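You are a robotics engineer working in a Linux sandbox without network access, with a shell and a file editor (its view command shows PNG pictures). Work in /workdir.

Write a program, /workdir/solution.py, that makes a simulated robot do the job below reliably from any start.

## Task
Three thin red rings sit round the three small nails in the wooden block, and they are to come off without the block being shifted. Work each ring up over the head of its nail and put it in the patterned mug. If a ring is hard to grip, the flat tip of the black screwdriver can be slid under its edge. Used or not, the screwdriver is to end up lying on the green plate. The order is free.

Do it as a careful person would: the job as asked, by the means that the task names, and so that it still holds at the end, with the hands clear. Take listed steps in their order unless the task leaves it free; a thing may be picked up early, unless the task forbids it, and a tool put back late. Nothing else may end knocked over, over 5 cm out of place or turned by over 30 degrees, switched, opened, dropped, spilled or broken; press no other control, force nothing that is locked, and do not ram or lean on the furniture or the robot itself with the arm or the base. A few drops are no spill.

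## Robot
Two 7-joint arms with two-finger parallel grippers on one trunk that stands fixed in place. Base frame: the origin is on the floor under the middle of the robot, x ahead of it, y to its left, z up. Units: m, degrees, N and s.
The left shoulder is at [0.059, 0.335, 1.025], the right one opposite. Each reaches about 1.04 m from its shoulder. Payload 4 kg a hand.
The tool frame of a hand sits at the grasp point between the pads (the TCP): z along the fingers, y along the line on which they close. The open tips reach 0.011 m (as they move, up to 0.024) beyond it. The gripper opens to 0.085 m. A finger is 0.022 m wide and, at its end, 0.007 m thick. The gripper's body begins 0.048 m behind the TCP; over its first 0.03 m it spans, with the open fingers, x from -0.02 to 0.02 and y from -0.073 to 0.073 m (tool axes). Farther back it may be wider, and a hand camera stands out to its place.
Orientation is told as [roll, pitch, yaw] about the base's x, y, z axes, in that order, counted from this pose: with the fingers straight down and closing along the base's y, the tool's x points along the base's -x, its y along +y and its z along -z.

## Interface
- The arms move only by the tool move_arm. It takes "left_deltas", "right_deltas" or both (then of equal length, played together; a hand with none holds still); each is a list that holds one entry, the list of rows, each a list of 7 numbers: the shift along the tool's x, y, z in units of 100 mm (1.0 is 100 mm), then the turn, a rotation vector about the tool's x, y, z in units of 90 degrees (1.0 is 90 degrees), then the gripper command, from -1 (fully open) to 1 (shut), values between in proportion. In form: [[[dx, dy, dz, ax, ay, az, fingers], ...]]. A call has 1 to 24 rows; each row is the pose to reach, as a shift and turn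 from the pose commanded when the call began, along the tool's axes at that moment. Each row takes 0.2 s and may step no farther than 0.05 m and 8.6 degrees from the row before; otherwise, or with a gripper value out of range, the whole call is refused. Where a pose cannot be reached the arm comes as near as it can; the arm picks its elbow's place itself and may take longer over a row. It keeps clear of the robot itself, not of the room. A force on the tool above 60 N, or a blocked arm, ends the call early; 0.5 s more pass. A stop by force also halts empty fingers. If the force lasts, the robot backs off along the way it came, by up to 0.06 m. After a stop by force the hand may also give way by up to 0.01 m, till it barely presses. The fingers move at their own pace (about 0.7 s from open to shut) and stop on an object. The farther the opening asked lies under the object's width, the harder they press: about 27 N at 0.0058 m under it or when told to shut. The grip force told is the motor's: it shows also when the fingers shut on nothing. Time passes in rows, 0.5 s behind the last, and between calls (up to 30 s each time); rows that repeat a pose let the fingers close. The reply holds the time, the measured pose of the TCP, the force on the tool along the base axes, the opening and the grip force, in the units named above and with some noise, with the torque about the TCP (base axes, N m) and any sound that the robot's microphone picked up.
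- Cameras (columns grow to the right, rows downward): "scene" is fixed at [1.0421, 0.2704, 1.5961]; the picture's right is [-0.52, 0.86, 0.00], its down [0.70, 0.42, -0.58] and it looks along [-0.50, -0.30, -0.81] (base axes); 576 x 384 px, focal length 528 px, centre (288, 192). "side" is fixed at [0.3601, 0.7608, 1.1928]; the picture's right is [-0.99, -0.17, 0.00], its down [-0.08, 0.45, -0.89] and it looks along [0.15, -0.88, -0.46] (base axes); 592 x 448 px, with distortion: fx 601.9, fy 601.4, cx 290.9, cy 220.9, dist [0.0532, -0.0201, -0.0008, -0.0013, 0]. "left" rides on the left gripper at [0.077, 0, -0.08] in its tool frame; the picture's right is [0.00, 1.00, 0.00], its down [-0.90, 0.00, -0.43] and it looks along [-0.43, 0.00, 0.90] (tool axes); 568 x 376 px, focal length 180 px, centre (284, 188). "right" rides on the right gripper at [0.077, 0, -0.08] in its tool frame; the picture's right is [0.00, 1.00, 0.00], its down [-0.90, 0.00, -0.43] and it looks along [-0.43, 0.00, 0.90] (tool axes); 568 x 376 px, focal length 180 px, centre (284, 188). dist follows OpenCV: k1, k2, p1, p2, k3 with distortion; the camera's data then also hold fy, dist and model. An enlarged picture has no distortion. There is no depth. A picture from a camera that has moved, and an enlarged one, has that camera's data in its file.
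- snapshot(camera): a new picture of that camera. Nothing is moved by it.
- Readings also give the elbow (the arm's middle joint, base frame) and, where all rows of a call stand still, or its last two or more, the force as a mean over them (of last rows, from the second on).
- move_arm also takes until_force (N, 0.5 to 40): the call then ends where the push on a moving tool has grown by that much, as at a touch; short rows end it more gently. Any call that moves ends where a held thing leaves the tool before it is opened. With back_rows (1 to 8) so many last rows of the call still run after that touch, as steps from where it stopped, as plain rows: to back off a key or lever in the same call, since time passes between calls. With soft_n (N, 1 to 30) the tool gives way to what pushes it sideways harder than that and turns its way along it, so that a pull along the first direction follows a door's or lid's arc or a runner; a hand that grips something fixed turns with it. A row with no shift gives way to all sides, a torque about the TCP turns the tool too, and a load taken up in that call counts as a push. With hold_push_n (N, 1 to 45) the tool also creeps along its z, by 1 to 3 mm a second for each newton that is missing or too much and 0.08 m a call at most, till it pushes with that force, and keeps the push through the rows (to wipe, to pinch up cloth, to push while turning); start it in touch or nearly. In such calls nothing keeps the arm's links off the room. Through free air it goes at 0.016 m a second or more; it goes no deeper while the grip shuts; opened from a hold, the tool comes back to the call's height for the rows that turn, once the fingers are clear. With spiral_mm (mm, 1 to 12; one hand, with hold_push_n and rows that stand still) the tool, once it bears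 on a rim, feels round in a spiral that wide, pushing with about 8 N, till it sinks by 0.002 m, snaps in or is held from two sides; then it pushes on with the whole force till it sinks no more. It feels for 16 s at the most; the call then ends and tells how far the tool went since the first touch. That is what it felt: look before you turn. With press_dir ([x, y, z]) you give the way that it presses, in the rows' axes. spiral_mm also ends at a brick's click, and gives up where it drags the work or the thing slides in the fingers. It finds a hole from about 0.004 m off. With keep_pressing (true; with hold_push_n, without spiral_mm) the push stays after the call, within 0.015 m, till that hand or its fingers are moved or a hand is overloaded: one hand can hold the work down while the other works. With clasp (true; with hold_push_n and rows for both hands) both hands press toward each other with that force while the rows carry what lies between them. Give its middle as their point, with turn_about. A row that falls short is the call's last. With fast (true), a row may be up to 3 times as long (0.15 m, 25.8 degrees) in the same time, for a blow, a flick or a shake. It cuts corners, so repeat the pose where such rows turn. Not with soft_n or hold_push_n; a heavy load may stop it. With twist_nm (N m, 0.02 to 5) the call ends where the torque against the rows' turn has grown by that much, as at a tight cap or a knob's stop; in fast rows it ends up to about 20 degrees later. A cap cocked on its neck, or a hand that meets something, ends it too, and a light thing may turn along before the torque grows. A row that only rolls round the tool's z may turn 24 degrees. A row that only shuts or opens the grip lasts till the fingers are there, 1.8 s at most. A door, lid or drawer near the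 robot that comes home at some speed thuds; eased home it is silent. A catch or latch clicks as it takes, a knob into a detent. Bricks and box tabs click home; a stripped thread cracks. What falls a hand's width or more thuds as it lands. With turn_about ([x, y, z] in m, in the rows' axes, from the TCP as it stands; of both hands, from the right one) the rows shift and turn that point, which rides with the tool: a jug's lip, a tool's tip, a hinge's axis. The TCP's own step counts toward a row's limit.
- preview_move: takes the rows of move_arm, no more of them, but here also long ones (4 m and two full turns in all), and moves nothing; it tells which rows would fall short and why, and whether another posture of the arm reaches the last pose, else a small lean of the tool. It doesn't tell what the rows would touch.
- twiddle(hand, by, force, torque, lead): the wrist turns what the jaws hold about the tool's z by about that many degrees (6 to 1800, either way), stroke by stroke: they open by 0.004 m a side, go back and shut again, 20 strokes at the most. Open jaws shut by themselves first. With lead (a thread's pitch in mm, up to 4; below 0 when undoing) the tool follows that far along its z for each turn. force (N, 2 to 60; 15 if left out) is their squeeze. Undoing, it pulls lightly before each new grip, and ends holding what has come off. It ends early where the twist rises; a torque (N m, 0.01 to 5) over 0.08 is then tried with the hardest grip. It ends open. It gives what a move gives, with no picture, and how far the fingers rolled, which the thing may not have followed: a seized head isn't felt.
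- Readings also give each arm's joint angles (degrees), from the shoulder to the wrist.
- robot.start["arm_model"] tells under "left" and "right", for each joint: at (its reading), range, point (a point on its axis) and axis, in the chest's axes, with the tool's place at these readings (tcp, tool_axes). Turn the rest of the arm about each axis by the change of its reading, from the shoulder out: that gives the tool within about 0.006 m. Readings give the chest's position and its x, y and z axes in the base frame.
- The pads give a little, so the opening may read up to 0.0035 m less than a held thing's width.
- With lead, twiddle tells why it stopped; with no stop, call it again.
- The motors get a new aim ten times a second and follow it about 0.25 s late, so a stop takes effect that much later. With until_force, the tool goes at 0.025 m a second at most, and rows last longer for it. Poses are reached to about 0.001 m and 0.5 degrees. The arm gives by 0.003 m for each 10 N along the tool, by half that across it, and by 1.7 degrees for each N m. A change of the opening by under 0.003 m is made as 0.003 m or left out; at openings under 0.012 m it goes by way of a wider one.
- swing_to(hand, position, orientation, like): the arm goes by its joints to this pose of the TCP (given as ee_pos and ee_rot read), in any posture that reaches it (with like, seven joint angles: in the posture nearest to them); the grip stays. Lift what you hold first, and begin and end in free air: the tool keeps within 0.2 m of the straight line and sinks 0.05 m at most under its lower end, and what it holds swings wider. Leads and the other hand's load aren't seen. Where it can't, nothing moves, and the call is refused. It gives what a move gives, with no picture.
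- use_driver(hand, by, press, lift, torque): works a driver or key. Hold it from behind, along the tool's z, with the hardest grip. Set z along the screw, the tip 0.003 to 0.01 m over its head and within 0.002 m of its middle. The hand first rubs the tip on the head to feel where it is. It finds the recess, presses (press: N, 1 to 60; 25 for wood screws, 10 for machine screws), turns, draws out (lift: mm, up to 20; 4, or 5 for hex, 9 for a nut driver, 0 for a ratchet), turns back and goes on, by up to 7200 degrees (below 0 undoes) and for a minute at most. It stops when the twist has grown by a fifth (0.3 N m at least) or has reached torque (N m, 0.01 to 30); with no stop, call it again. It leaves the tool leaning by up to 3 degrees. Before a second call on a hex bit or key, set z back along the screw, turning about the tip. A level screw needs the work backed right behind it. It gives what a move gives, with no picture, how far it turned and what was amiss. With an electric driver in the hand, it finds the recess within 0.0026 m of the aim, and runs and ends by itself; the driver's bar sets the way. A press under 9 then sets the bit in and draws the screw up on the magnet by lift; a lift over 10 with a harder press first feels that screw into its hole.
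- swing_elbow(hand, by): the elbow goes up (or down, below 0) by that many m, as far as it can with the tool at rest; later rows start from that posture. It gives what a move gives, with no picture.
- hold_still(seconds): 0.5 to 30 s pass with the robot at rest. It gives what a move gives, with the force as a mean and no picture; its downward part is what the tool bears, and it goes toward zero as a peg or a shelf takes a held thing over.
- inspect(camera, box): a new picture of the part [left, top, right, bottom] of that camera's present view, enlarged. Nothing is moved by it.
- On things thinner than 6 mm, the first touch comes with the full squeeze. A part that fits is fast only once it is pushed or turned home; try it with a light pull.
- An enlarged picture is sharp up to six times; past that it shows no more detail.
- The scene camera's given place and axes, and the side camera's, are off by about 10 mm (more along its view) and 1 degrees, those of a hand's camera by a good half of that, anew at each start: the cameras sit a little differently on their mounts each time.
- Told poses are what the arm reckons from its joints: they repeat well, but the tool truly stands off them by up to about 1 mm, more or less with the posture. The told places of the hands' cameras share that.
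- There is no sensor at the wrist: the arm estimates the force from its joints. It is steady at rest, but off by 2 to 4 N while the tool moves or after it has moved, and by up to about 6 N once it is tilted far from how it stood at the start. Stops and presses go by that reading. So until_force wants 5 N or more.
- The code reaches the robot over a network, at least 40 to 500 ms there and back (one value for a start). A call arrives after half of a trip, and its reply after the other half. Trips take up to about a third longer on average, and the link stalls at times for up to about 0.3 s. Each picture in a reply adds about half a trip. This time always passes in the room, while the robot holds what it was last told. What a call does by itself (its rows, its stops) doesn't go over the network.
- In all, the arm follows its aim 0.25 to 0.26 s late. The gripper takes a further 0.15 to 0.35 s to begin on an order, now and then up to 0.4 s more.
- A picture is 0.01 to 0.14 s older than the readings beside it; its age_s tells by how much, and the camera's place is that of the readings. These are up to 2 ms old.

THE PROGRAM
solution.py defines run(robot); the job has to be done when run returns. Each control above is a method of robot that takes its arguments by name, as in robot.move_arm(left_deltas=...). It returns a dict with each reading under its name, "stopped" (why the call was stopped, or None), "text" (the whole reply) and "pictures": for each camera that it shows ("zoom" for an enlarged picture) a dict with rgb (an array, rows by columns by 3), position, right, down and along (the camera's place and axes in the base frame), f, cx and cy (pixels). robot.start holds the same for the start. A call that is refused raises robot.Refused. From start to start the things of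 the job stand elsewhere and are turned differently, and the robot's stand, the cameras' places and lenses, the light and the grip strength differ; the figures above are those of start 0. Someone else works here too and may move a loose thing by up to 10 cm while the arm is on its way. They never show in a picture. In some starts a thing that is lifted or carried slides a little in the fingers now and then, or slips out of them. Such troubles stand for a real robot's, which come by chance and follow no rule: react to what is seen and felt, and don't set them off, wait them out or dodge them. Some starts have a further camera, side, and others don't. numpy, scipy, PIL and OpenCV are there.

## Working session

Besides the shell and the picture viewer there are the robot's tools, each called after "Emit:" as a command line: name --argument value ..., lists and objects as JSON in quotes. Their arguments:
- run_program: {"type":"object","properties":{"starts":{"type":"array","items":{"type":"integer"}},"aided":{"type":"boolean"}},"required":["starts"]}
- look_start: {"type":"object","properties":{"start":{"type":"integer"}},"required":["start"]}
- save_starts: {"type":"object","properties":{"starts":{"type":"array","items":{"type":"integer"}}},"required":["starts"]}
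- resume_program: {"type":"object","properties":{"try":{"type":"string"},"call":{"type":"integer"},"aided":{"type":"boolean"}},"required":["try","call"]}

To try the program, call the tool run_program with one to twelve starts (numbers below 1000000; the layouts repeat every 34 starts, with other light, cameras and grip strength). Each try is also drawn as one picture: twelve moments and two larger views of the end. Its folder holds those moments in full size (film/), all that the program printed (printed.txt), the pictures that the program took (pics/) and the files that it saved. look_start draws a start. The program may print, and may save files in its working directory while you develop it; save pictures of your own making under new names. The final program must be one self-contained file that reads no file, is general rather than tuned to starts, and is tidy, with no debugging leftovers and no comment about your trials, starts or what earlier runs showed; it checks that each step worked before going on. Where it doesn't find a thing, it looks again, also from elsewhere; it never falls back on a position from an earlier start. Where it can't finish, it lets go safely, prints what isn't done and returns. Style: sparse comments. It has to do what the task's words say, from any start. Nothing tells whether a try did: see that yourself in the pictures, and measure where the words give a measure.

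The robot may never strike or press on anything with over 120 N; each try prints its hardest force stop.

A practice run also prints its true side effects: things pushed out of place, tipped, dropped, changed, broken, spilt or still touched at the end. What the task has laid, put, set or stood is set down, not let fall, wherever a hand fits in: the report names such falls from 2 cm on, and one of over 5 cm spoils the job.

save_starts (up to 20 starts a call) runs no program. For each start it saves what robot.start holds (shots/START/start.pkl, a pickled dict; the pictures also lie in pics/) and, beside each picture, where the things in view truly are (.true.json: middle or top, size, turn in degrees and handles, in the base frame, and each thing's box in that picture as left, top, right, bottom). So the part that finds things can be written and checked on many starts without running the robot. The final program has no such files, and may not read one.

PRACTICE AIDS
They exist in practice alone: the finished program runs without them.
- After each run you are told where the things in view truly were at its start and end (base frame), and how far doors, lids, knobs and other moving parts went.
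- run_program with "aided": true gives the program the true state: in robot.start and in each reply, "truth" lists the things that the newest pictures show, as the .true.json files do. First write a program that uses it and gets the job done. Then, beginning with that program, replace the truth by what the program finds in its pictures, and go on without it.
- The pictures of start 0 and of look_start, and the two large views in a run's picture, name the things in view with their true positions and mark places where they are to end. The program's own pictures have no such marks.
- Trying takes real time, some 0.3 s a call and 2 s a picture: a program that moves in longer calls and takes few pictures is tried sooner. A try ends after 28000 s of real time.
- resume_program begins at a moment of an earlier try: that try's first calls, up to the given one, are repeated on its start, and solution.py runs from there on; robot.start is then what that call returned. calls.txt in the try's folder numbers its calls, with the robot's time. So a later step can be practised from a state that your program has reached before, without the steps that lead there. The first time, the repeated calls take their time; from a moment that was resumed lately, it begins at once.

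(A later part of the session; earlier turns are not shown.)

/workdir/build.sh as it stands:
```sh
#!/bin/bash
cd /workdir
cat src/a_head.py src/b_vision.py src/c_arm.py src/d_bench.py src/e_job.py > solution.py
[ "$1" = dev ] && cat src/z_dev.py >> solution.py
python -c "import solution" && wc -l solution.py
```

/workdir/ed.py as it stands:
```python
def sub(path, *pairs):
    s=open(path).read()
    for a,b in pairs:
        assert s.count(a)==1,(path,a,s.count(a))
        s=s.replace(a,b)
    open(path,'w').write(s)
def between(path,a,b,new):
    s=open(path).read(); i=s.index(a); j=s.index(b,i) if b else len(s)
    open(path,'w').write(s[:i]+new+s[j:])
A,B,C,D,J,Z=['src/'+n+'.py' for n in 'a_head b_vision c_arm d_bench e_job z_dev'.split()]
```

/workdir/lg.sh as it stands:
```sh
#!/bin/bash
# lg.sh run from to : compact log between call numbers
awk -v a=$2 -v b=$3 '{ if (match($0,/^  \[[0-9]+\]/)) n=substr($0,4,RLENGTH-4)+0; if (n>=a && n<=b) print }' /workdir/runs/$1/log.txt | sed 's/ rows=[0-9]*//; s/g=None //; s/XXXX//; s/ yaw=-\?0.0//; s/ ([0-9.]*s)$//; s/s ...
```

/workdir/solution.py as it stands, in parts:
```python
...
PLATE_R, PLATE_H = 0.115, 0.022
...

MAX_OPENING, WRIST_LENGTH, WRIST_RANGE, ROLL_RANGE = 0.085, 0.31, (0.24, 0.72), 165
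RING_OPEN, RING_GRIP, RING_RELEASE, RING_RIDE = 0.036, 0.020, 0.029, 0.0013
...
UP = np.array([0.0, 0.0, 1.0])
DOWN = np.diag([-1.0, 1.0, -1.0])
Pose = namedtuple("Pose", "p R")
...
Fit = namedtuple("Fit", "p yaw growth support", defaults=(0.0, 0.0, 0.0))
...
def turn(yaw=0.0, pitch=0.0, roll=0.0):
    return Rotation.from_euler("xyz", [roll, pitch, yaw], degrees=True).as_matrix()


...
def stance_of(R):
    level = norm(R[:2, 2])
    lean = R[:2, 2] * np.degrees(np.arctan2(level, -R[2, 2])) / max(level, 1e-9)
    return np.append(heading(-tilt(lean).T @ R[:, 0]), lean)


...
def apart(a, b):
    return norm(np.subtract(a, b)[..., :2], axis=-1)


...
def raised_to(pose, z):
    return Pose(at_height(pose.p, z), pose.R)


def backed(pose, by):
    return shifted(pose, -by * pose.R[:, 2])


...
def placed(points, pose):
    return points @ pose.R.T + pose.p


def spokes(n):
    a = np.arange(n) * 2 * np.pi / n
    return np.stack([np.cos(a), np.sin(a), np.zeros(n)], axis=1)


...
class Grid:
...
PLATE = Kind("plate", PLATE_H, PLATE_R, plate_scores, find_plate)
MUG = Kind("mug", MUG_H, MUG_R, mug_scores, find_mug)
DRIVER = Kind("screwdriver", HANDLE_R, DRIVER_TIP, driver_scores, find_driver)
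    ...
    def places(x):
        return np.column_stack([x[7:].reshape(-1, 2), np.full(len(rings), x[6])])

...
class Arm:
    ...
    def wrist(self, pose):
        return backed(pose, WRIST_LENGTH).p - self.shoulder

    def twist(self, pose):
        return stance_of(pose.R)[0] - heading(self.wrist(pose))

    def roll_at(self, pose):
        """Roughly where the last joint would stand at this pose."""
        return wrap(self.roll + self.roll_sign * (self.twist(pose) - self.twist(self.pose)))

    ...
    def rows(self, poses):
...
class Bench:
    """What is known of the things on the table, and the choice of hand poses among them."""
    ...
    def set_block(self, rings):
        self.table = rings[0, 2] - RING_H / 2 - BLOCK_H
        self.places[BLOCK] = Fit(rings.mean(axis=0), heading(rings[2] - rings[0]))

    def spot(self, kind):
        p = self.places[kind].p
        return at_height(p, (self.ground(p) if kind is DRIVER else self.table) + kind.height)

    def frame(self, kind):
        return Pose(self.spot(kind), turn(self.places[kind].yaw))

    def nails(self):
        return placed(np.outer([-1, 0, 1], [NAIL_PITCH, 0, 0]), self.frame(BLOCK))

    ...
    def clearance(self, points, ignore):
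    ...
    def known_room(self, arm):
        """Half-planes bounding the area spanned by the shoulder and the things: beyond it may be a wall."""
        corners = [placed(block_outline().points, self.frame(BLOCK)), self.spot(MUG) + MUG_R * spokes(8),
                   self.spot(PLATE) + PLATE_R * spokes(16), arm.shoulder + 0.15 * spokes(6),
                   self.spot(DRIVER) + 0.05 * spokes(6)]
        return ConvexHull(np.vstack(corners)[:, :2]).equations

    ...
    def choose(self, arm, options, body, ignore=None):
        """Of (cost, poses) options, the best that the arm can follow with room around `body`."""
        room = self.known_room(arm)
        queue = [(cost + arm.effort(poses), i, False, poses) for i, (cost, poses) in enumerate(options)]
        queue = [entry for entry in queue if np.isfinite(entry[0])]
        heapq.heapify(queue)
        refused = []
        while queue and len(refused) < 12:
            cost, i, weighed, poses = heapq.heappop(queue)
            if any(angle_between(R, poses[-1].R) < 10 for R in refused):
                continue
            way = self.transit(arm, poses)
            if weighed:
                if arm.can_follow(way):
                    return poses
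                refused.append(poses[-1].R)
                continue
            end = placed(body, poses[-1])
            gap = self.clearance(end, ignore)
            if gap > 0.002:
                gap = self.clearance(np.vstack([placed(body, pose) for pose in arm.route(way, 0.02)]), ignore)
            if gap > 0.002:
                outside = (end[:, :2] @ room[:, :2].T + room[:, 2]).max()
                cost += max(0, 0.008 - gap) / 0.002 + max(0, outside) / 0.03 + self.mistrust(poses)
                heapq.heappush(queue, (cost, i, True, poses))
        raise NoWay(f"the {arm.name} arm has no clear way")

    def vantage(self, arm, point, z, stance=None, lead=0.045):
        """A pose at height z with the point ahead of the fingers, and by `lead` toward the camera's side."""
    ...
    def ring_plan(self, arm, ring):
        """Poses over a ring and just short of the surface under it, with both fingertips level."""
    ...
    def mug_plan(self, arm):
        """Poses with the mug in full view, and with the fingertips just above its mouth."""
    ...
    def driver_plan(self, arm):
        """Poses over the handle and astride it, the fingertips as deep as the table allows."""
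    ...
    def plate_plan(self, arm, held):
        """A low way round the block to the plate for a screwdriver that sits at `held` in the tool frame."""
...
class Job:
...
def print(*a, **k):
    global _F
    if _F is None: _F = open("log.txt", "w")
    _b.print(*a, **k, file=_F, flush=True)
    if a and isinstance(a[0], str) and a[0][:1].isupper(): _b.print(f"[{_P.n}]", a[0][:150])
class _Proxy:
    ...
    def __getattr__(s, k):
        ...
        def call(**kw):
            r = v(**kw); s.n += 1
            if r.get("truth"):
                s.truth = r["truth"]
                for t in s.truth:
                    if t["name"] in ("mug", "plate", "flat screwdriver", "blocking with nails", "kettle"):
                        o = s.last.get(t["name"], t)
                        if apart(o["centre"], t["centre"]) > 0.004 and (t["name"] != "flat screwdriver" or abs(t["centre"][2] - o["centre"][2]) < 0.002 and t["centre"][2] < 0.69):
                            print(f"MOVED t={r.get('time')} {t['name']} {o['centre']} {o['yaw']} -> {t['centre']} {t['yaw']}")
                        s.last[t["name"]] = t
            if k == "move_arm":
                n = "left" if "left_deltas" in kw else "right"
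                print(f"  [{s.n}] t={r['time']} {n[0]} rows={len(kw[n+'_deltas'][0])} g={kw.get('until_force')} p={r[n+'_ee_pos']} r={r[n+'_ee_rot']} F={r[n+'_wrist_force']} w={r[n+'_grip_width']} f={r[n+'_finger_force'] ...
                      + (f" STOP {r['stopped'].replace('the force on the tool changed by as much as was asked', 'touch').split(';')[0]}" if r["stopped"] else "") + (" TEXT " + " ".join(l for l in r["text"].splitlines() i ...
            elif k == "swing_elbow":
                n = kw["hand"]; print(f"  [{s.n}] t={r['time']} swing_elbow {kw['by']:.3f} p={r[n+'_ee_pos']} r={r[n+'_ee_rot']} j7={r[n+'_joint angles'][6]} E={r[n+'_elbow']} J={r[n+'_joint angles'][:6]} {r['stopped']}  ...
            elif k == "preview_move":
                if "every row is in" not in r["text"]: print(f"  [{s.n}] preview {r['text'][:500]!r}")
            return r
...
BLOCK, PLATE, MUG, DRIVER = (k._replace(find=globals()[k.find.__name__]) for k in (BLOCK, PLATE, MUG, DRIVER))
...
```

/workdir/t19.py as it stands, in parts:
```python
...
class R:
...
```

```bash
cd /workdir && ./lg.sh 033_start1024 0 75 260 | grep -v "find_" | sed 's/ F=\[[^]]*\]//; s/ f=[0-9.]*//; s/ t=[0-9.]*//' | cut -c1-200
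```

```text
  rest_plan: [0.3931 0.3344 1.0443] stance [40.  0.  0.]
  [5] l p=[0.3924, 0.3348, 1.0438] r=[-0.1, -0.1, 39.9] w=0.0853 j7=141.2 E=[0.0909, 0.336, 1.4441] J=[-1.1, 4.2, -0.1, 102.6, 0.0, 73.0]
calibrate []
  vantage: [ 0.3959 -0.3277  0.9293] stance [40.  0.  0.]
  [7] r p=[0.3957, -0.3274, 0.929] r=[0.1, 0.1, 39.9] w=0.0853 j7=-136.6 E=[0.151, -0.3189, 1.4351] J=[10.5, 12.4, 12.2, 116.6, -3.3, 51.5]
  vantage: [ 0.3851 -0.3572  0.8607] stance [40.  8. 16.]
  [12] r p=[0.3858, -0.3569, 0.8605] r=[7.2, -16.4, 39.0] w=0.0853 j7=-98.2 E=[0.1772, -0.4112, 1.4208] J=[-32.5, 20.0, -13.3, 128.6, -25.5, 32.3]
  vantage: [ 0.3422 -0.3119  0.8607] stance [100.   8.   0.]
  [15] r p=[0.3421, -0.3129, 0.8608] r=[-7.9, 1.4, 100.2] w=0.0853 j7=-92.1 E=[0.1409, -0.346, 1.437] J=[-7.5, 11.5, -12.9, 138.2, 8.3, 22.8]
  vantage: [ 0.3206 -0.3408  0.8607] stance [-180.    0.   -8.]
  [18] r p=[0.3202, -0.3398, 0.8611] r=[7.8, -0.1, -179.9] w=0.0853 j7=-32.0 E=[0.1632, -0.368, 1.4309] J=[-17.1, 15.6, -28.6, 134.0, 25.8, 36.6]
  mount 12 [10.3 -1.  -0.5] [-0.34 -0.34 -0.13] rings [[0.3602, -0.4294, 0.7496], [0.3606, -0.3495, 0.7496], [0.3611, -0.2693, 0.7496]] miss 0.24
  mount 12 [10.3 -1.  -0.5] [-0.34 -0.34 -0.14] rings [[0.3602, -0.4294, 0.7496], [0.3606, -0.3495, 0.7496], [0.3611, -0.2693, 0.7496]] miss 0.24
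locate ['screwdriver']
  vantage: [ 0.2309 -0.2776  0.9289] stance [120.   0.   0.]
  [21] r p=[0.2313, -0.2772, 0.9279] r=[-0.1, 0.3, 119.4] w=0.0853 j7=-68.0 E=[-0.008, -0.3129, 1.44] J=[-19.4, -9.1, -30.8, 137.9, -5.7, 49.9]
locate ['plate']
  vantage: [ 0.3799 -0.6416  0.9289] stance [60.  0.  0.]
  [26] r p=[0.3815, -0.6413, 0.9276] r=[0.2, 0.1, 60.4] w=0.0853 j7=-75.2 E=[0.188, -0.4599, 1.4039] J=[-43.7, 25.6, 0.7, 96.4, -0.2, 58.1]
pick_driver []
  [30] r p=[0.3818, -0.6409, 0.9284] r=[0.2, 0.1, 60.4] w=0.0464 j7=-75.2 E=[0.188, -0.4589, 1.4039] J=[-43.6, 25.6, 0.8, 96.4, -0.3, 58.3]
  driver_plan: [ 0.2526 -0.3193  0.6848] stance [-104.   12.   49.]
  [32] r p=[0.2488, -0.5156, 0.8473] r=[-28.4, 29.0, -151.6] w=0.0464 j7=86.0 E=[-0.009, -0.635, 1.306] J=[-101.4, 48.7, -48.9, 113.2, 6.8, 60.0]
  [33] r p=[0.2135, -0.4828, 0.8256] r=[0.6, 49.9, -103.2] w=0.0464 j7=119.0 E=[-0.0929, -0.6742, 1.2129] J=[-112.7, 64.2, -58.4, 115.7, 17.8, 63.5]
  driver_plan: [ 0.2518 -0.3171  0.6855] stance [-104.   11.   44.]
  [37] r p=[0.2176, -0.4527, 0.8261] r=[-0.7, 45.2, -104.2] w=0.0464 j7=114.4 E=[-0.0759, -0.663, 1.243] J=[-110.9, 59.5, -59.1, 123.4, 18.6, 55.3]
  driver_plan: [ 0.2502 -0.3172  0.6855] stance [-102.    9.   44.]
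  [41] r p=[0.2209, -0.4548, 0.826] r=[-0.2, 44.9, -102.5] w=0.0464 j7=114.7 E=[-0.0699, -0.6661, 1.2432] J=[-109.8, 59.5, -59.3, 122.6, 18.9, 55.8]
  [42] r g=8 p=[0.2379, -0.3767, 0.7463] r=[0.2, 45.2, -102.0] w=0.0464 j7=107.5 E=[0.004, -0.715, 1.1839] J=[-97.3, 68.3, -46.9, 133.7, 28.8, 30.5]
  [43] r g=8 p=[0.2484, -0.3225, 0.6908] r=[-0.4, 44.9, -102.0] w=0.046 j7=102.4 E=[0.107, -0.734, 1.134] J=[-82.5, 75.4, -34.0, 137.9, 35.5, 9.9]
  [44] r g=6 p=[0.2503, -0.3169, 0.6854] r=[0.5, 44.8, -101.8] w=0.0464 j7=102.3 E=[0.1171, -0.734, 1.1279] J=[-81.1, 76.3, -32.4, 138.5, 36.2, 6.7]
  [45] r p=[0.2505, -0.3169, 0.6855] r=[0.4, 44.9, -101.9] w=0.0335 j7=102.3 E=[0.1171, -0.734, 1.1279] J=[-81.1, 76.3, -32.5, 138.5, 36.2, 6.7]
  [46] driver_slide 0.0020
  [47] r p=[0.2444, -0.3447, 0.7139] r=[0.4, 44.9, -101.9] w=0.0335 j7=103.6 E=[0.0568, -0.73, 1.1559] J=[-89.4, 72.3, -39.5, 137.0, 34.0, 18.0]
lay_driver []
  plate_plan: [ 0.4009 -0.6913  0.7127] stance [150.  39. -22.]
  [49] r p=[0.2423, -0.5702, 0.7396] r=[0.5, 45.3, -101.6] w=0.0335 j7=122.4 E=[-0.0439, -0.7181, 1.1499] J=[-103.9, 73.4, -51.8, 98.6, 24.7, 66.0] STOP  12 : the arm was blocked
Setback: the right arm stopped:  12 : the arm was blocked; the commanded pose is now the measured one.
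recover []
lay_driver []
  plate_plan: [ 0.4009 -0.6913  0.7127] stance [150.  39. -22.]
  [51] r p=[0.4004, -0.6922, 0.7389] r=[0.2, 44.9, 150.1] w=0.0335 j7=54.4 E=[0.0618, -0.7109, 1.203] J=[-88.7, 65.6, -40.2, 133.3, -4.4, -45.8]
  plate_plan: [ 0.3986 -0.6908  0.7127] stance [150.  39. -22.]
  [55] r g=6 p=[0.399, -0.6906, 0.7127] r=[-0.3, 45.2, 149.8] w=0.0335 j7=54.6 E=[0.0619, -0.725, 1.1688] J=[-88.7, 70.5, -38.3, 132.4, -0.8, -48.7]
  [56] r g=5 p=[0.3989, -0.6906, 0.6984] r=[-0.2, 44.4, 150.0] w=0.0335 j7=54.7 E=[0.068, -0.729, 1.1582] J=[-87.9, 72.0, -37.2, 131.3, -0.4, -48.9]
  [57] r p=[0.3988, -0.6904, 0.6983] r=[-0.2, 44.4, 150.0] w=0.0464 j7=54.7 E=[0.068, -0.729, 1.1582] J=[-87.9, 72.0, -37.1, 131.3, -0.4, -48.9]
  [58] r p=[0.3984, -0.6894, 0.8248] r=[-0.2, 44.4, 149.9] w=0.0464 j7=50.5 E=[0.0449, -0.6421, 1.3068] J=[-91.4, 48.5, -45.2, 134.6, -11.2, -32.1]
locate ['screwdriver']
  vantage: [ 0.3656 -0.6804  0.9289] stance [160.   0.   0.]
  [60] r p=[0.3652, -0.6803, 0.9285] r=[0.2, 0.2, 159.8] w=0.0464 j7=31.5 E=[0.1919, -0.471, 1.3989] J=[-45.4, 27.2, 5.4, 93.6, -2.8, 59.1]
pick_ring []
  [63] r p=[0.3651, -0.6804, 0.9296] r=[0.2, 0.2, 159.8] w=0.0369 j7=31.4 E=[0.191, -0.4711, 1.399] J=[-45.4, 27.2, 5.4, 93.5, -2.8, 59.2]
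  ring_plan: [ 0.3602 -0.4294  0.779 ] stance [-170.    0.    0.]
  [65] r p=[0.36, -0.4299, 0.826] r=[0.0, 0.3, -170.0] w=0.0369 j7=25.2 E=[0.2119, -0.3981, 1.411] J=[-22.2, 23.3, -4.4, 128.3, 3.4, 28.3]
  ring_plan: [ 0.3613 -0.4294  0.779 ] stance [-170.    0.    0.]
  [68] r p=[0.3611, -0.4294, 0.8135] r=[0.1, -0.3, -170.5] w=0.0364 j7=23.8 E=[0.2261, -0.4, 1.4051] J=[-21.0, 25.4, -3.5, 128.5, 4.0, 26.4]
  [69] r g=8 p=[0.3615, -0.4291, 0.7792] r=[0.0, 0.1, -170.0] w=0.0364 j7=23.8 E=[0.2599, -0.412, 1.3862] J=[-20.8, 30.9, -3.1, 130.3, 4.7, 18.8]
  [70] r g=5 p=[0.3613, -0.4299, 0.77] r=[0.0, 0.1, -170.6] w=0.0364 j7=23.4 E=[0.2689, -0.4148, 1.3799] J=[-20.7, 32.5, -2.7, 130.6, 4.7, 16.9] STOP  13 : touch
  [71] r p=[0.3608, -0.4289, 0.7708] r=[0.0, 0.1, -170.6] w=0.0364 j7=23.3 E=[0.2679, -0.4139, 1.3809] J=[-20.5, 32.3, -2.7, 130.7, 4.6, 17.0]
  [72] r p=[0.3616, -0.4291, 0.7707] r=[0.0, 0.1, -170.5] w=0.0244 j7=23.3 E=[0.2679, -0.4139, 1.3809] J=[-20.6, 32.3, -2.7, 130.6, 4.6, 17.1]
  [74] r p=[0.3619, -0.4298, 0.7772] r=[0.0, 0.2, -170.5] w=0.0244 j7=23.5 E=[0.262, -0.413, 1.3852] J=[-20.8, 31.3, -2.9, 130.3, 4.6, 18.4]
  [75] r g=6 p=[0.3615, -0.4303, 0.8044] r=[0.0, 0.2, -170.6] w=0.0244 j7=24.0 E=[0.234, -0.405, 1.401] J=[-21.7, 26.8, -3.8, 129.1, 4.0, 24.0]
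drop_ring []
```

```bash
cd /workdir && cat t19.py | head -50; cat > t25.py <<'E'
import re,sys,numpy as np
from solution import *
def elbow(sh,pose,mix):
    w=backed(pose,WRIST_LENGTH).p-sh; d=norm(w); u=w/d
    along=np.clip((0.42**2+d*d-0.314**2)/(2*d),-0.42,0.42)
    hint=-pose.R[:,2]*mix+UP*(1-mix); out=hint-(hint@u)*u
    return sh+along*u+np.sqrt(0.42**2-along**2)*out/norm(out)
for mix in (0,0.7,1,1.3):
    errs=[]
    for run in sys.argv[1:]:
        for l in open(f'runs/{run}/log.txt'):
            m=re.search(r' ([lr]) rows.* p=(\[.*?\]) r=(\[.*?\]).* E=(\[.*?\])',l)
            if m:
                p,r,E=(np.array(eval(m.group(k))) for k in (2,3,4))
                sh=np.array([0.059,0.335 if m.group(1)=='l' else -0.335,1.025])
                errs.append(apart(elbow(sh,Pose(p,turn(*r[::-1])@DOWN),mix),E))
    print(mix,np.round(np.percentile(errs,[50,90,99,100]),3))
E
python t25.py 033_start1024 033_start1028
```

```text
import pickle,sys
exec(''.join(open(f'src/{n}.py').read() for n in 'a_head b_vision c_arm d_bench e_job'.split()))
class R:
    Refused=RuntimeError
    def __init__(s,n): s.start=pickle.load(open(f'shots/{n}/start.pkl','rb'))
    def preview_move(s,**k): return {"text":"every row is in reach"}
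    def snapshot(s,camera): return {"pictures":s.start["pictures"]}
if __name__=="__main__":
  for n in sys.argv[1:]:
    job=Job(R(n)); job.take_stock(); b=job.bench
    print(n,{k.name:np.round(v.p,3) for k,v in b.places.items()}, b.table, [a.shoulder for a in job.arms])
    arm=job.arms[1]
    b.set_block(np.array([[0.359, -0.2703, 0.7495], [0.359, -0.3504, 0.7495], [0.3591, -0.4304, 0.7495]]))
    b.places[DRIVER]=Fit(np.array([0.2523,-0.3085,0.6745]),-102.5)
    (grip, level), fingers = b.frame(DRIVER), hand_points(DRIVER_OPEN)
    rows=[]
    for flip, roll, pitch in product((0, 180), range(-30, 31, 3), range(-50, 51, 5)):
        R_ = level @ turn(flip, 0, roll) @ turn(0, pitch) @ DOWN
        pose = backed_to(Pose(grip, R_), grip[2] - HANDLE_R + 0.0035 - (fingers @ R_[2]).min())
        depth = tip_reach(2 * HANDLE_R) - norm(pose.p - grip)
        hov=backed_to(pose,b.cruise)
        gap=b.clearance(placed(fingers,pose),DRIVER)
        if depth>0.001 and gap>0.002: rows.append((round(norm(arm.wrist(hov)),3),round(norm(arm.wrist(pose)),3),flip,roll,pitch,round(depth,4),round(gap,4),round(arm.roll_at(pose)), np.round(arm.wrist(hov),3)))
    for r in sorted(rows,key=lambda r:-r[0])[:12]: print(r)
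```

```bash
cd /workdir && python t25.py 033_start1024 033_start1028 2>&1 | tail -5; sed -n 5,8p runs/033_start1024/log.txt | cut -c1-200
```

```text
  [7] t=12.2 r rows=8 g=None p=[0.3957, -0.3274, 0.929] r=[0.1, 0.1, 39.9] F=[1.0, -0.1, 0.8] w=0.0853 f=0.0 j7=-136.6 E=[0.151, -0.3189, 1.4351] J=[10.5, 12.4, 12.2, 116.6, -3.3, 51.5]
  [9] find_mug s=0.02 -> [ 0.7024 -0.4931  0.7409] yaw=0.0 gr=0.0 sup=0.67 ERR [ 2.5 -6.6] (0.1s)
  [10] find_mug s=0.13 -> [ 0.7029 -0.4931  0.7409] yaw=0.0 gr=0.0 sup=0.64 ERR [ 3.  -6.6] (0.1s)
  vantage: [ 0.3851 -0.3572  0.8607] stance [40.  8. 16.] (0.5s)
```

```bash
cd /workdir && cat log.txt; rm -f log.txt
```

```text
0 [0.03  0.078 0.23  0.232]
0.7 [0.029 0.077 0.134 0.136]
1 [0.025 0.067 0.11  0.135]
1.3 [0.021 0.067 0.12  0.155]
```

```bash
cd /workdir && python - <<'E'
from ed import *
sub(A,("MAX_OPENING, WRIST_LENGTH, WRIST_RANGE, ROLL_RANGE = 0.085, 0.31, (0.24, 0.72), 165",
"UPPER_ARM, FOREARM, WRIST_LENGTH, ELBOW_R = 0.42, 0.314, 0.31, 0.065\nMAX_OPENING, WRIST_RANGE, ROLL_RANGE = 0.085, (0.24, 0.72), 165"))
sub(C,("    def twist(self, pose):",'''    def elbow(self, pose):
        """Roughly where the arm puts its elbow: in one plane with the shoulder and the hand's axis."""
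        span = norm(self.wrist(pose))
        way, fingers = self.wrist(pose) / span, pose.R[:, 2]
        along, out = (UPPER_ARM ** 2 - FOREARM ** 2 + span ** 2) / (2 * span), (fingers @ way) * way - fingers
        return self.shoulder + along * way + np.sqrt(UPPER_ARM ** 2 - along ** 2) * out / norm(out)

    def twist(self, pose):'''))
sub(D,('''area spanned by the shoulder and the things''','''area spanned by the shoulders and the things'''),
('''                   self.spot(PLATE) + PLATE_R * spokes(16), arm.shoulder + 0.15 * spokes(6),
                   self.spot(DRIVER) + 0.05 * spokes(6)]
''','''                   self.spot(PLATE) + PLATE_R * spokes(16), self.spot(DRIVER) + 0.05 * spokes(6)]
        corners += [arm.shoulder * [1, side, 1] + 0.15 * spokes(6) for side in (-1, 1)]
'''),
('''            end = placed(body, poses[-1])
            gap = self.clearance(end, ignore)
''','''            gap = self.clearance(placed(body, poses[-1]), ignore)
'''),
('''                outside = (end[:, :2] @ room[:, :2].T + room[:, 2]).max()
''','''                taken = np.vstack([placed(body, pose) for pose in poses]
                                  + [arm.elbow(pose) + ELBOW_R * spokes(6) for pose in poses])
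                outside = (taken[:, :2] @ room[:, :2].T + room[:, 2]).max()
'''))
E
./build.sh; cp solution.py exp/new.py
cat > t26.py <<'E'
import pickle,sys,json,glob,time,importlib.util,numpy as np
def load(p):
    s=importlib.util.spec_from_file_location(p.replace('/','_')[:-3],p); m=importlib.util.module_from_spec(s); s.loader.exec_module(m); return m
class R:
    Refused=RuntimeError
    def __init__(s,n): s.start=pickle.load(open(f'shots/{n}/start.pkl','rb'))
    def preview_move(s,**k): return {"text":"every row is in reach"}
def truth(n):
    T={}
    for f in glob.glob(f'shots/{n}/**/*.true.json',recursive=True):
        j=json.load(open(f)); j=j if isinstance(j,list) else j.get('things',j)
        for t in j: T[t['name']]=t
    return T
def sim(m,n):
    job=m.Job(R(n)); b=job.bench; T=truth(n); out=[]; t0=time.process_time()
    c=lambda k,d=0: np.array(T[k]['centre'])+d*m.turn(T[k].get('yaw') or 0)[:,0]
    b.set_block(np.array([c(k+' nail')*[1,1,0]+[0,0,0.749] for k in ('first','second','third')]))
    b.places[m.MUG]=m.Fit(c('mug',-0.016)); b.places[m.PLATE]=m.Fit(c('plate')); b.places[m.DRIVER]=m.Fit(c('flat screwdriver',-0.06),T['flat screwdriver']['yaw'])
    def go(arm,name,poses):
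        for p in poses: arm.roll=arm.roll_at(p); arm.pose=p
        e=N.Arm.elbow(arm,poses[-1]); room=N.Bench.known_room(b2(),arm)
        o=max((N.Arm.elbow(arm,p)[:2]@room[:,:2].T+room[:,2]).max()+0.065 for p in poses)
        out.append(f"{name}{np.round(m.stance_of(poses[-1].R)).astype(int).tolist()}"+(f"E{o*100:.0f}" if o>0.005 else ""))
    def b2():
        x=N.Bench(); x.table=b.table; x.places={getattr(N,k):b.places[getattr(m,k)] for k in 'BLOCK MUG PLATE DRIVER'.split()}; return x
    arm=min(job.arms,key=lambda a:max(m.apart([b.spot(m.DRIVER),b.spot(m.PLATE)],a.shoulder)))
    go(arm,'v',b.vantage(arm,b.spot(m.DRIVER),b.table+0.27)); arm.width=m.DRIVER_OPEN
    go(arm,'d',b.driver_plan(arm)); grip,Rr=b.frame(m.DRIVER)
    x=arm.pose.R.T@Rr[:,0]*[1,0,1]; x,y=x/m.norm(x),np.array([0,-np.sign(x[0]),0])
    held=m.Pose((grip-arm.pose.p)@arm.pose.R*[1,0,1],np.column_stack([x,y,np.cross(x,y)])); arm.pose=m.backed(arm.pose,0.04); arm.width=0.033
    go(arm,'p',b.plate_plan(arm,held)); arm.pose=m.raised_to(arm.pose,b.cruise)
    arm=min(job.arms,key=lambda a:max(m.apart([*b.nails(),b.spot(m.MUG)],a.shoulder))); arm.width=0.03
    b.places[m.DRIVER]=m.Fit(b.spot(m.PLATE))
    for nail in b.nails()[::2]:
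        go(arm,'r',b.ring_plan(arm,m.Fit(nail+[0,0,0.00175],None))); go(arm,'m',b.mug_plan(arm)); arm.pose=m.raised_to(arm.pose,b.cruise)
    return out,time.process_time()-t0
O,N=load('exp/final_v1.py'),load('exp/new.py')
for n in sys.argv[1:]:
    try: (a,ta),(b,tb)=sim(O,n),sim(N,n)
    except KeyError as e: print(n,'missing',e); continue
    d=[f"{x}->{y}" if x!=y else x for x,y in zip(a,b) if x!=y or 'E' in y]
    print(n,f"{ta:.0f}s/{tb:.0f}s",' '.join(d).replace(', ',','))
E
python t26.py $(seq 0 33) 38 72 106 140
```

```text
1242 solution.py
0 5s/6s d[143,5,7]->d[-37,4,5] p[165,0,0]->p[-15,0,0]
1 6s/5s v[0,0,0]->v[20,0,0] d[153,0,0]->d[-27,0,0] p[180,0,0]->p[-15,0,0]
2 6s/6s d[151,0,0]->d[-29,0,0] p[-165,0,0]->p[-30,3,4] m[10,0,0]->m[0,0,0] m[10,0,0]->m[0,0,0]
3 4s/4s 
4 8s/21s v[40,0,0]->v[60,0,0] d[-102,9,44]E17->d[75,8,-28] p[150,39,-22]E19->p[30,-22,-13] r[170,0,0]->r[70,0,0] m[60,0,0]->m[70,0,0]
5 6s/11s p[-90,5,0]->p[-60,9,5] m[10,0,0]->m[0,0,0]
6 6s/7s 
7 5s/7s p[-105,0,0]->p[-60,0,0] m[20,0,0]->m[30,0,0]
8 5s/6s 
9 5s/9s p[-105,0,0]->p[-135,0,0]
10 5s/6s 
11 4s/5s m[10,0,0]->m[0,0,0] r[-5,0,0]->r[-15,0,0] m[10,0,0]->m[0,0,0]
12 4s/10s p[-90,10,0]E8->p[-90,15,0] m[20,0,0]->m[10,0,0]
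13 4s/6s v[20,0,0]->v[40,0,0]
14 6s/7s m[10,0,0]->m[0,0,0] r[-5,0,0]->r[-15,0,0] m[10,0,0]->m[0,0,0]
15 4s/5s p[-45,7,7]->p[-15,4,14]
16 6s/7s 
17 7s/9s p[-105,0,0]->p[-120,0,0]
18 5s/5s m[20,0,0]->m[10,0,0]
19 5s/12s p[-105,0,0]->p[-60,4,2]
20 5s/8s p[-120,0,0]E1 m[20,4,1]->m[110,0,0] r[5,0,0]->r[95,0,0] m[60,0,0]->m[110,0,0]
21 4s/7s p[-105,0,0]->p[-135,0,0] m[20,0,0]->m[10,0,0]
22 5s/6s p[-120,0,0]->p[-90,5,0]
23 4s/5s 
24 3s/3s 
25 5s/8s m[30,0,0]->m[20,0,0] r[5,0,0]->r[-5,0,0] m[30,0,0]->m[20,0,0]
26 5s/6s 
27 5s/6s m[10,0,0]->m[0,0,0] r[-15,0,0]->r[-25,0,0] m[10,0,0]->m[0,0,0]
28 4s/4s m[10,0,0]->m[0,0,0] r[-5,0,0]->r[-15,0,0] m[10,0,0]->m[0,0,0]
29 4s/4s 
30 4s/4s m[20,0,0]->m[10,0,0] r[15,0,0]->r[5,0,0] m[30,0,0]->m[10,0,0]
31 3s/4s 
32 3s/3s 
33 3s/4s p[-75,0,0]E6->p[-30,0,0]
38 5s/15s v[40,0,0]->v[60,0,0] d[-102,9,44]E17->d[75,8,-28] p[150,39,-22]E19->p[30,-22,-13] r[170,0,0]->r[70,0,0] m[60,0,0]->m[70,0,0]
72 6s/14s v[40,0,0]->v[60,0,0] d[-102,9,44]E17->d[75,8,-28] p[150,39,-22]E19->p[30,-22,-13] r[170,0,0]->r[70,0,0] m[60,0,0]->m[70,0,0]
106 5s/16s v[40,0,0]->v[60,0,0] d[-102,9,44]E17->d[75,6,-27] p[150,39,-22]E19->p[30,-22,-13] r[170,0,0]->r[70,0,0] m[60,0,0]->m[70,0,0]
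140 7s/17s v[40,0,0]->v[60,0,0] d[-102,9,44]E17->d[75,6,-27] p[150,39,-22]E19->p[30,-22,-13] r[170,0,0]->r[70,0,0] m[60,0,0]->m[70,0,0]
```

```bash
cd /workdir && ./build.sh dev
```

```text
1338 solution.py
```

Emit:
run_program --starts '[1024,1058,1032,1035,1039]' --aided true

```text
start 1024: the program ran to its end; ended at 274 s after 156 calls; force stops 0; side effects: none; picture: runs/034_start1024/film.png
truly, at the start (base frame, m): hose washer middle [0.36, -0.27, 0.749], turned 180.0 degrees; mug middle [0.715, -0.492, 0.698], turned -20.0 degrees; hose washer middle [0.36, -0.35, 0.749], turned 180.0 degrees; hose washer middle [0.36, -0.43, 0.749], turned -135.0 degrees; flat screwdriver middle [0.241, -0.368, 0.673], turned -102.0 degrees; plate middle [0.367, -0.672, 0.669], turned -84.0 degrees; kettle plug middle [0.56, -0.801, 1.16], turned 180.0 degrees; kettle cord middle [0.638, -0.689, 0.787]; third nail middle [0.36, -0.43, 0.761], slid to 0.0 (shut 0.0, open 0.022); first nail middle [0.36, -0.27, 0.761], slid to 0.0 (shut 0.0, open 0.022); second nail middle [0.36, -0.35, 0.761], slid to 0.0 (shut 0.0, open 0.022); plywood board middle [0.58, -0.45, 0.649], turned 180.0 degrees; blocking with nails middle [0.36, -0.35, 0.702], turned 180.0 degrees; microwave time dial middle [0.473, 0.126, 0.597], turned to -0.0 degrees (shut 0.0, open 330.0); kettle lid middle [0.784, -0.296, 0.873], turned to -0.0 degrees (shut 0.0, open 82.0)
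truly, at the end (base frame, m): hose washer middle [0.7, -0.483, 0.673], turned 148.0 degrees; mug middle [0.715, -0.491, 0.698], turned -23.0 degrees; hose washer middle [0.703, -0.483, 0.669], turned 166.0 degrees; hose washer middle [0.694, -0.489, 0.666], turned -167.0 degrees; flat screwdriver middle [0.358, -0.675, 0.688], turned -163.0 degrees; plate middle [0.365, -0.673, 0.669], turned -84.0 degrees; second nail middle [0.36, -0.35, 0.761], slid to 0.0 (shut 0.0, open 0.022); first nail middle [0.36, -0.27, 0.761], slid to -0.0 (shut 0.0, open 0.022); third nail middle [0.36, -0.43, 0.761], slid to -0.0 (shut 0.0, open 0.022); blocking with nails middle [0.36, -0.35, 0.702], turned -180.0 degrees; soda cup middle [0.58, 0.525, 0.815], turned 180.0 degrees; takeout box middle [0.62, 0.31, 0.76], turned -90.0 degrees; kettle lid middle [0.784, -0.296, 0.873], turned to -0.0 degrees (shut 0.0, open 82.0)
truly, parts that move: third nail slides from 0 (shut) to 22 (open) mm: 0 at the start, 0 to 0 on the way, -0 at the end; first nail slides from 0 (shut) to 22 (open) mm: 0 at the start, 0 to 0 on the way, -0 at the end; second nail slides from 0 (shut) to 22 (open) mm: 0 at the start, 0 to 0 on the way, 0 at the end; microwave time dial turns from 0 (shut) to 330 (open) degrees: -0 at the start, -0 to -0 on the way, -0 at the end; kettle lid turns from 0 (shut) to 82 (open) degrees: -0 at the start, -0 to -0 on the way, -0 at the end; kettle switch turns from 0 (shut) to 14 (open) degrees: 0 at the start, 0 to 0 on the way, 0 at the end
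[58] Setback: the right arm has no clear way.
[58] Setback: the right arm has no clear way.
[58] Setback: the right arm has no clear way.
[58] Setback: the right arm has no clear way.
[58] Setback: the right arm has no clear way.
[58] Setback: the right arm has no clear way.
[58] Setback: the right arm has no clear way.
[58] Setback: the right arm has no clear way.
[58] Setback: the right arm has no clear way.
[58] Setback: the right arm has no clear way.

start 1058: the program ran to its end; ended at 524 s after 208 calls; force stops 0; side effects: none; picture: runs/034_start1058/film.png
truly, at the start (base frame, m): hose washer middle [0.36, -0.27, 0.749], turned 180.0 degrees; mug middle [0.715, -0.492, 0.698], turned -20.0 degrees; hose washer middle [0.36, -0.35, 0.749], turned 180.0 degrees; hose washer middle [0.36, -0.43, 0.749], turned -135.0 degrees; flat screwdriver middle [0.241, -0.368, 0.673], turned -102.0 degrees; plate middle [0.367, -0.672, 0.669], turned -84.0 degrees; kettle plug middle [0.56, -0.801, 1.16], turned 180.0 degrees; first nail middle [0.36, -0.27, 0.761], slid to 0.0 (shut 0.0, open 0.022); kettle cord middle [0.638, -0.689, 0.787]; third nail middle [0.36, -0.43, 0.761], slid to 0.0 (shut 0.0, open 0.022); second nail middle [0.36, -0.35, 0.761], slid to 0.0 (shut 0.0, open 0.022); blocking with nails middle [0.36, -0.35, 0.702], turned 180.0 degrees; plywood board middle [0.58, -0.45, 0.649], turned 180.0 degrees; microwave time dial middle [0.473, 0.126, 0.597], turned to -0.0 degrees (shut 0.0, open 330.0); kettle lid middle [0.784, -0.296, 0.873], turned to -0.0 degrees (shut 0.0, open 82.0)
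truly, at the end (base frame, m): hose washer middle [0.696, -0.486, 0.673], turned 149.0 degrees; mug middle [0.713, -0.491, 0.698], turned -18.0 degrees; hose washer middle [0.698, -0.486, 0.669], turned 164.0 degrees; hose washer middle [0.698, -0.487, 0.666], turned -140.0 degrees; flat screwdriver middle [0.313, -0.618, 0.691], turned -93.0 degrees; plate middle [0.367, -0.672, 0.669], turned -84.0 degrees; second nail middle [0.36, -0.35, 0.761], slid to 0.0 (shut 0.0, open 0.022); first nail middle [0.36, -0.27, 0.761], slid to 0.0 (shut 0.0, open 0.022); third nail middle [0.36, -0.43, 0.761], slid to 0.0 (shut 0.0, open 0.022); blocking with nails middle [0.36, -0.35, 0.702], turned 180.0 degrees; soda cup middle [0.58, 0.525, 0.815], turned 180.0 degrees; takeout box middle [0.62, 0.31, 0.76], turned -90.0 degrees; kettle lid middle [0.784, -0.296, 0.873], turned to -0.0 degrees (shut 0.0, open 82.0)
truly, parts that move: first nail slides from 0 (shut) to 22 (open) mm: 0 at the start, 0 to 0 on the way, 0 at the end; third nail slides from 0 (shut) to 22 (open) mm: 0 at the start, 0 to 0 on the way, 0 at the end; second nail slides from 0 (shut) to 22 (open) mm: 0 at the start, 0 to 0 on the way, 0 at the end; microwave time dial turns from 0 (shut) to 330 (open) degrees: -0 at the start, -0 to -0 on the way, -0 at the end; kettle lid turns from 0 (shut) to 82 (open) degrees: -0 at the start, -0 to -0 on the way, -0 at the end; kettle switch turns from 0 (shut) to 14 (open) degrees: 0 at the start, 0 to 0 on the way, 0 at the end
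[47] Setback: the right arm stopped: stopped in row 15 (right hand): the arm was blocked (forearm on something outside); the commanded pose is now the meas
[49] Setback: the right arm stopped: stopped in row 3 (right hand): the arm was blocked (forearm on something outside); the commanded pose is now the measu
[51] Setback: the right arm stopped: stopped in row 3 (right hand): the arm was blocked (forearm on something outside); the commanded pose is now the measu
[53] Setback: the right arm stopped: stopped in row 3 (right hand): the arm was blocked (forearm on something outside); the commanded pose is now the measu
[55] Setback: the right arm stopped: stopped in row 3 (right hand): the arm was blocked (forearm on something outside); the commanded pose is now the measu
[57] Setback: the right arm stopped: stopped in row 3 (right hand): the arm was blocked (forearm on something outside); the commanded pose is now the measu
[59] Setback: the right arm stopped: stopped in row 3 (right hand): the arm was blocked (forearm on something outside); the commanded pose is now the measu
[61] Setback: the right arm stopped: stopped in row 3 (right hand): the arm was blocked (forearm on something outside); the commanded pose is now the measu
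[63] Setback: the right arm stopped: stopped in row 3 (right hand): the arm was blocked; the commanded pose is now the measured one.
[65] Setback: the right arm stopped: stopped in row 3 (right hand): the arm was blocked (forearm on something outside); the commanded pose is now the measu
[169] Setback: the right arm has no clear way.
[178] Setback: the right arm has no clear way.
[187] Setback: the right arm has no clear way.
[196] Setback: the right arm has no clear way.
[205] Setback: the right arm has no clear way.
[208] Not done: the screwdriver is not known to lie on the plate.

start 1032: the program ran to its end; ended at 227 s after 162 calls; force stops 0; side effects: none; picture: runs/034_start1032/film.png
truly, at the start (base frame, m): hose washer middle [0.516, 0.134, 0.749], turned -135.0 degrees; mug middle [0.64, 0.203, 0.698], turned 99.0 degrees; hose washer middle [0.573, 0.078, 0.749], turned -135.0 degrees; hose washer middle [0.629, 0.021, 0.749], turned -90.0 degrees; flat screwdriver middle [0.501, 0.033, 0.673], turned 134.0 degrees; plate middle [0.799, -0.106, 0.669], turned -135.0 degrees; first nail middle [0.516, 0.134, 0.761], slid to 0.0 (shut 0.0, open 0.022); second nail middle [0.573, 0.078, 0.761], slid to 0.0 (shut 0.0, open 0.022); blocking with nails middle [0.573, 0.078, 0.702], turned -135.0 degrees; third nail middle [0.629, 0.021, 0.761], slid to 0.0 (shut 0.0, open 0.022); kettle lid middle [0.834, 0.416, 0.873], turned to -0.0 degrees (shut 0.0, open 82.0); kettle switch middle [0.724, 0.41, 0.696], turned to 0.0 degrees (shut 0.0, open 14.0); kettle middle [0.822, 0.391, 0.772], turned -115.0 degrees; plywood board middle [0.799, 0.163, 0.649], turned -135.0 degrees; kettle base middle [0.835, 0.42, 0.669], turned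 -115.0 degrees
truly, at the end (base frame, m): hose washer middle [0.642, 0.187, 0.677], turned 144.0 degrees; mug middle [0.64, 0.203, 0.698], turned 99.0 degrees; hose washer middle [0.642, 0.188, 0.666], turned -145.0 degrees; hose washer middle [0.635, 0.174, 0.668], turned 15.0 degrees; flat screwdriver middle [0.806, -0.108, 0.688], turned -17.0 degrees; plate middle [0.8, -0.106, 0.669], turned -135.0 degrees; first nail middle [0.516, 0.135, 0.761], slid to 0.0 (shut 0.0, open 0.022); second nail middle [0.573, 0.078, 0.761], slid to -0.0 (shut 0.0, open 0.022)
truly, parts that move: first nail slides from 0 (shut) to 22 (open) mm: 0 at the start, 0 to 0 on the way, 0 at the end; second nail slides from 0 (shut) to 22 (open) mm: 0 at the start, 0 to 0 on the way, -0 at the end; third nail slides from 0 (shut) to 22 (open) mm: 0 at the start, 0 to 0 on the way, -0 at the end; kettle lid turns from 0 (shut) to 82 (open) degrees: -0 at the start, -0 to -0 on the way, -0 at the end; kettle switch turns from 0 (shut) to 14 (open) degrees: 0 at the start, 0 to 0 on the way, 0 at the end; microwave time dial turns from 0 (shut) to 330 (open) degrees: -0 at the start, -0 to -0 on the way, -0 at the end

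start 1035: the program ran to its end; ended at 226 s after 187 calls; force stops 0; side effects: none; picture: runs/034_start1035/film.png
truly, at the start (base frame, m): hose washer middle [0.516, 0.134, 0.749], turned -135.0 degrees; mug middle [0.769, 0.148, 0.698], turned 64.0 degrees; hose washer middle [0.573, 0.078, 0.749], turned -135.0 degrees; hose washer middle [0.629, 0.021, 0.749], turned -90.0 degrees; flat screwdriver middle [0.609, -0.132, 0.673], turned -44.0 degrees; plate middle [0.822, -0.13, 0.669], turned -45.0 degrees; first nail middle [0.516, 0.134, 0.761], slid to 0.0 (shut 0.0, open 0.022); second nail middle [0.573, 0.078, 0.761], slid to 0.0 (shut 0.0, open 0.022); third nail middle [0.629, 0.021, 0.761], slid to 0.0 (shut 0.0, open 0.022); blocking with nails middle [0.573, 0.078, 0.702], turned -135.0 degrees; kettle lid middle [0.834, 0.416, 0.873], turned to -0.0 degrees (shut 0.0, open 82.0); kettle switch middle [0.724, 0.41, 0.696], turned to 0.0 degrees (shut 0.0, open 14.0)
truly, at the end (base frame, m): hose washer middle [0.771, 0.149, 0.674], turned 34.0 degrees; mug middle [0.769, 0.149, 0.698], turned 65.0 degrees; hose washer middle [0.771, 0.148, 0.666], turned 44.0 degrees; hose washer middle [0.762, 0.134, 0.676], turned -21.0 degrees; flat screwdriver middle [0.829, -0.119, 0.687], turned 74.0 degrees; plate middle [0.822, -0.13, 0.669], turned -45.0 degrees; first nail middle [0.516, 0.135, 0.761], slid to 0.0 (shut 0.0, open 0.022); second nail middle [0.573, 0.078, 0.761], slid to 0.0 (shut 0.0, open 0.022)
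truly, parts that move: first nail slides from 0 (shut) to 22 (open) mm: 0 at the start, 0 to 0 on the way, 0 at the end; second nail slides from 0 (shut) to 22 (open) mm: 0 at the start, 0 to 0 on the way, 0 at the end; third nail slides from 0 (shut) to 22 (open) mm: 0 at the start, 0 to 0 on the way, -0 at the end; kettle lid turns from 0 (shut) to 82 (open) degrees: -0 at the start, -0 to -0 on the way, -0 at the end; kettle switch turns from 0 (shut) to 14 (open) degrees: 0 at the start, 0 to 0 on the way, 0 at the end; microwave time dial turns from 0 (shut) to 330 (open) degrees: -0 at the start, -0 to -0 on the way, -0 at the end
[42] MOVED t=43.2 flat screwdriver [0.609, -0.132, 0.673] -43.0 -> [0.609, -0.128, 0.673] -42.0
[42] Setback: the right arm stopped: stopped in row 5 (right hand): the held thing left the tool; the commanded pose is now the measured one.

start 1039: the program ran to its end; ended at 228 s after 158 calls; force stops 0; side effects: none; picture: runs/034_start1039/film.png
truly, at the start (base frame, m): hose washer middle [0.481, 0.099, 0.749], turned -135.0 degrees; mug middle [0.52, 0.299, 0.698], turned -129.0 degrees; hose washer middle [0.537, 0.043, 0.749], turned -135.0 degrees; hose washer middle [0.594, -0.014, 0.749], turned -90.0 degrees; flat screwdriver middle [0.499, -0.116, 0.673], turned 133.0 degrees; plate middle [0.763, -0.152, 0.669], turned -136.0 degrees; third nail middle [0.594, -0.014, 0.761], slid to 0.0 (shut 0.0, open 0.022); first nail middle [0.481, 0.099, 0.761], slid to 0.0 (shut 0.0, open 0.022); second nail middle [0.537, 0.043, 0.761], slid to 0.0 (shut 0.0, open 0.022); blocking with nails middle [0.537, 0.043, 0.702], turned -135.0 degrees; kettle lid middle [0.799, 0.381, 0.873], turned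 to -0.0 degrees (shut 0.0, open 82.0); kettle switch middle [0.689, 0.375, 0.696], turned to 0.0 degrees (shut 0.0, open 14.0); kettle middle [0.786, 0.356, 0.772], turned -115.0 degrees
truly, at the end (base frame, m): hose washer middle [0.531, 0.316, 0.666], turned -158.0 degrees; mug middle [0.522, 0.303, 0.698], turned -131.0 degrees; hose washer middle [0.54, 0.326, 0.669], turned -124.0 degrees; hose washer middle [0.532, 0.316, 0.673], turned -55.0 degrees; flat screwdriver middle [0.767, -0.139, 0.687], turned 74.0 degrees; plate middle [0.763, -0.152, 0.669], turned -136.0 degrees; first nail middle [0.481, 0.099, 0.761], slid to 0.0 (shut 0.0, open 0.022); second nail middle [0.537, 0.043, 0.761], slid to -0.0 (shut 0.0, open 0.022); kettle lid middle [0.798, 0.381, 0.873], turned to -0.0 degrees (shut 0.0, open 82.0)
truly, parts that move: third nail slides from 0 (shut) to 22 (open) mm: 0 at the start, 0 to 0 on the way, -0 at the end; first nail slides from 0 (shut) to 22 (open) mm: 0 at the start, 0 to 0 on the way, 0 at the end; second nail slides from 0 (shut) to 22 (open) mm: 0 at the start, 0 to 0 on the way, -0 at the end; kettle lid turns from 0 (shut) to 82 (open) degrees: -0 at the start, -0 to -0 on the way, -0 at the end; kettle switch turns from 0 (shut) to 14 (open) degrees: 0 at the start, 0 to 0 on the way, 0 at the end; microwave time dial turns from 0 (shut) to 330 (open) degrees: -0 at the start, -0 to -0 on the way, -0 at the end
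```

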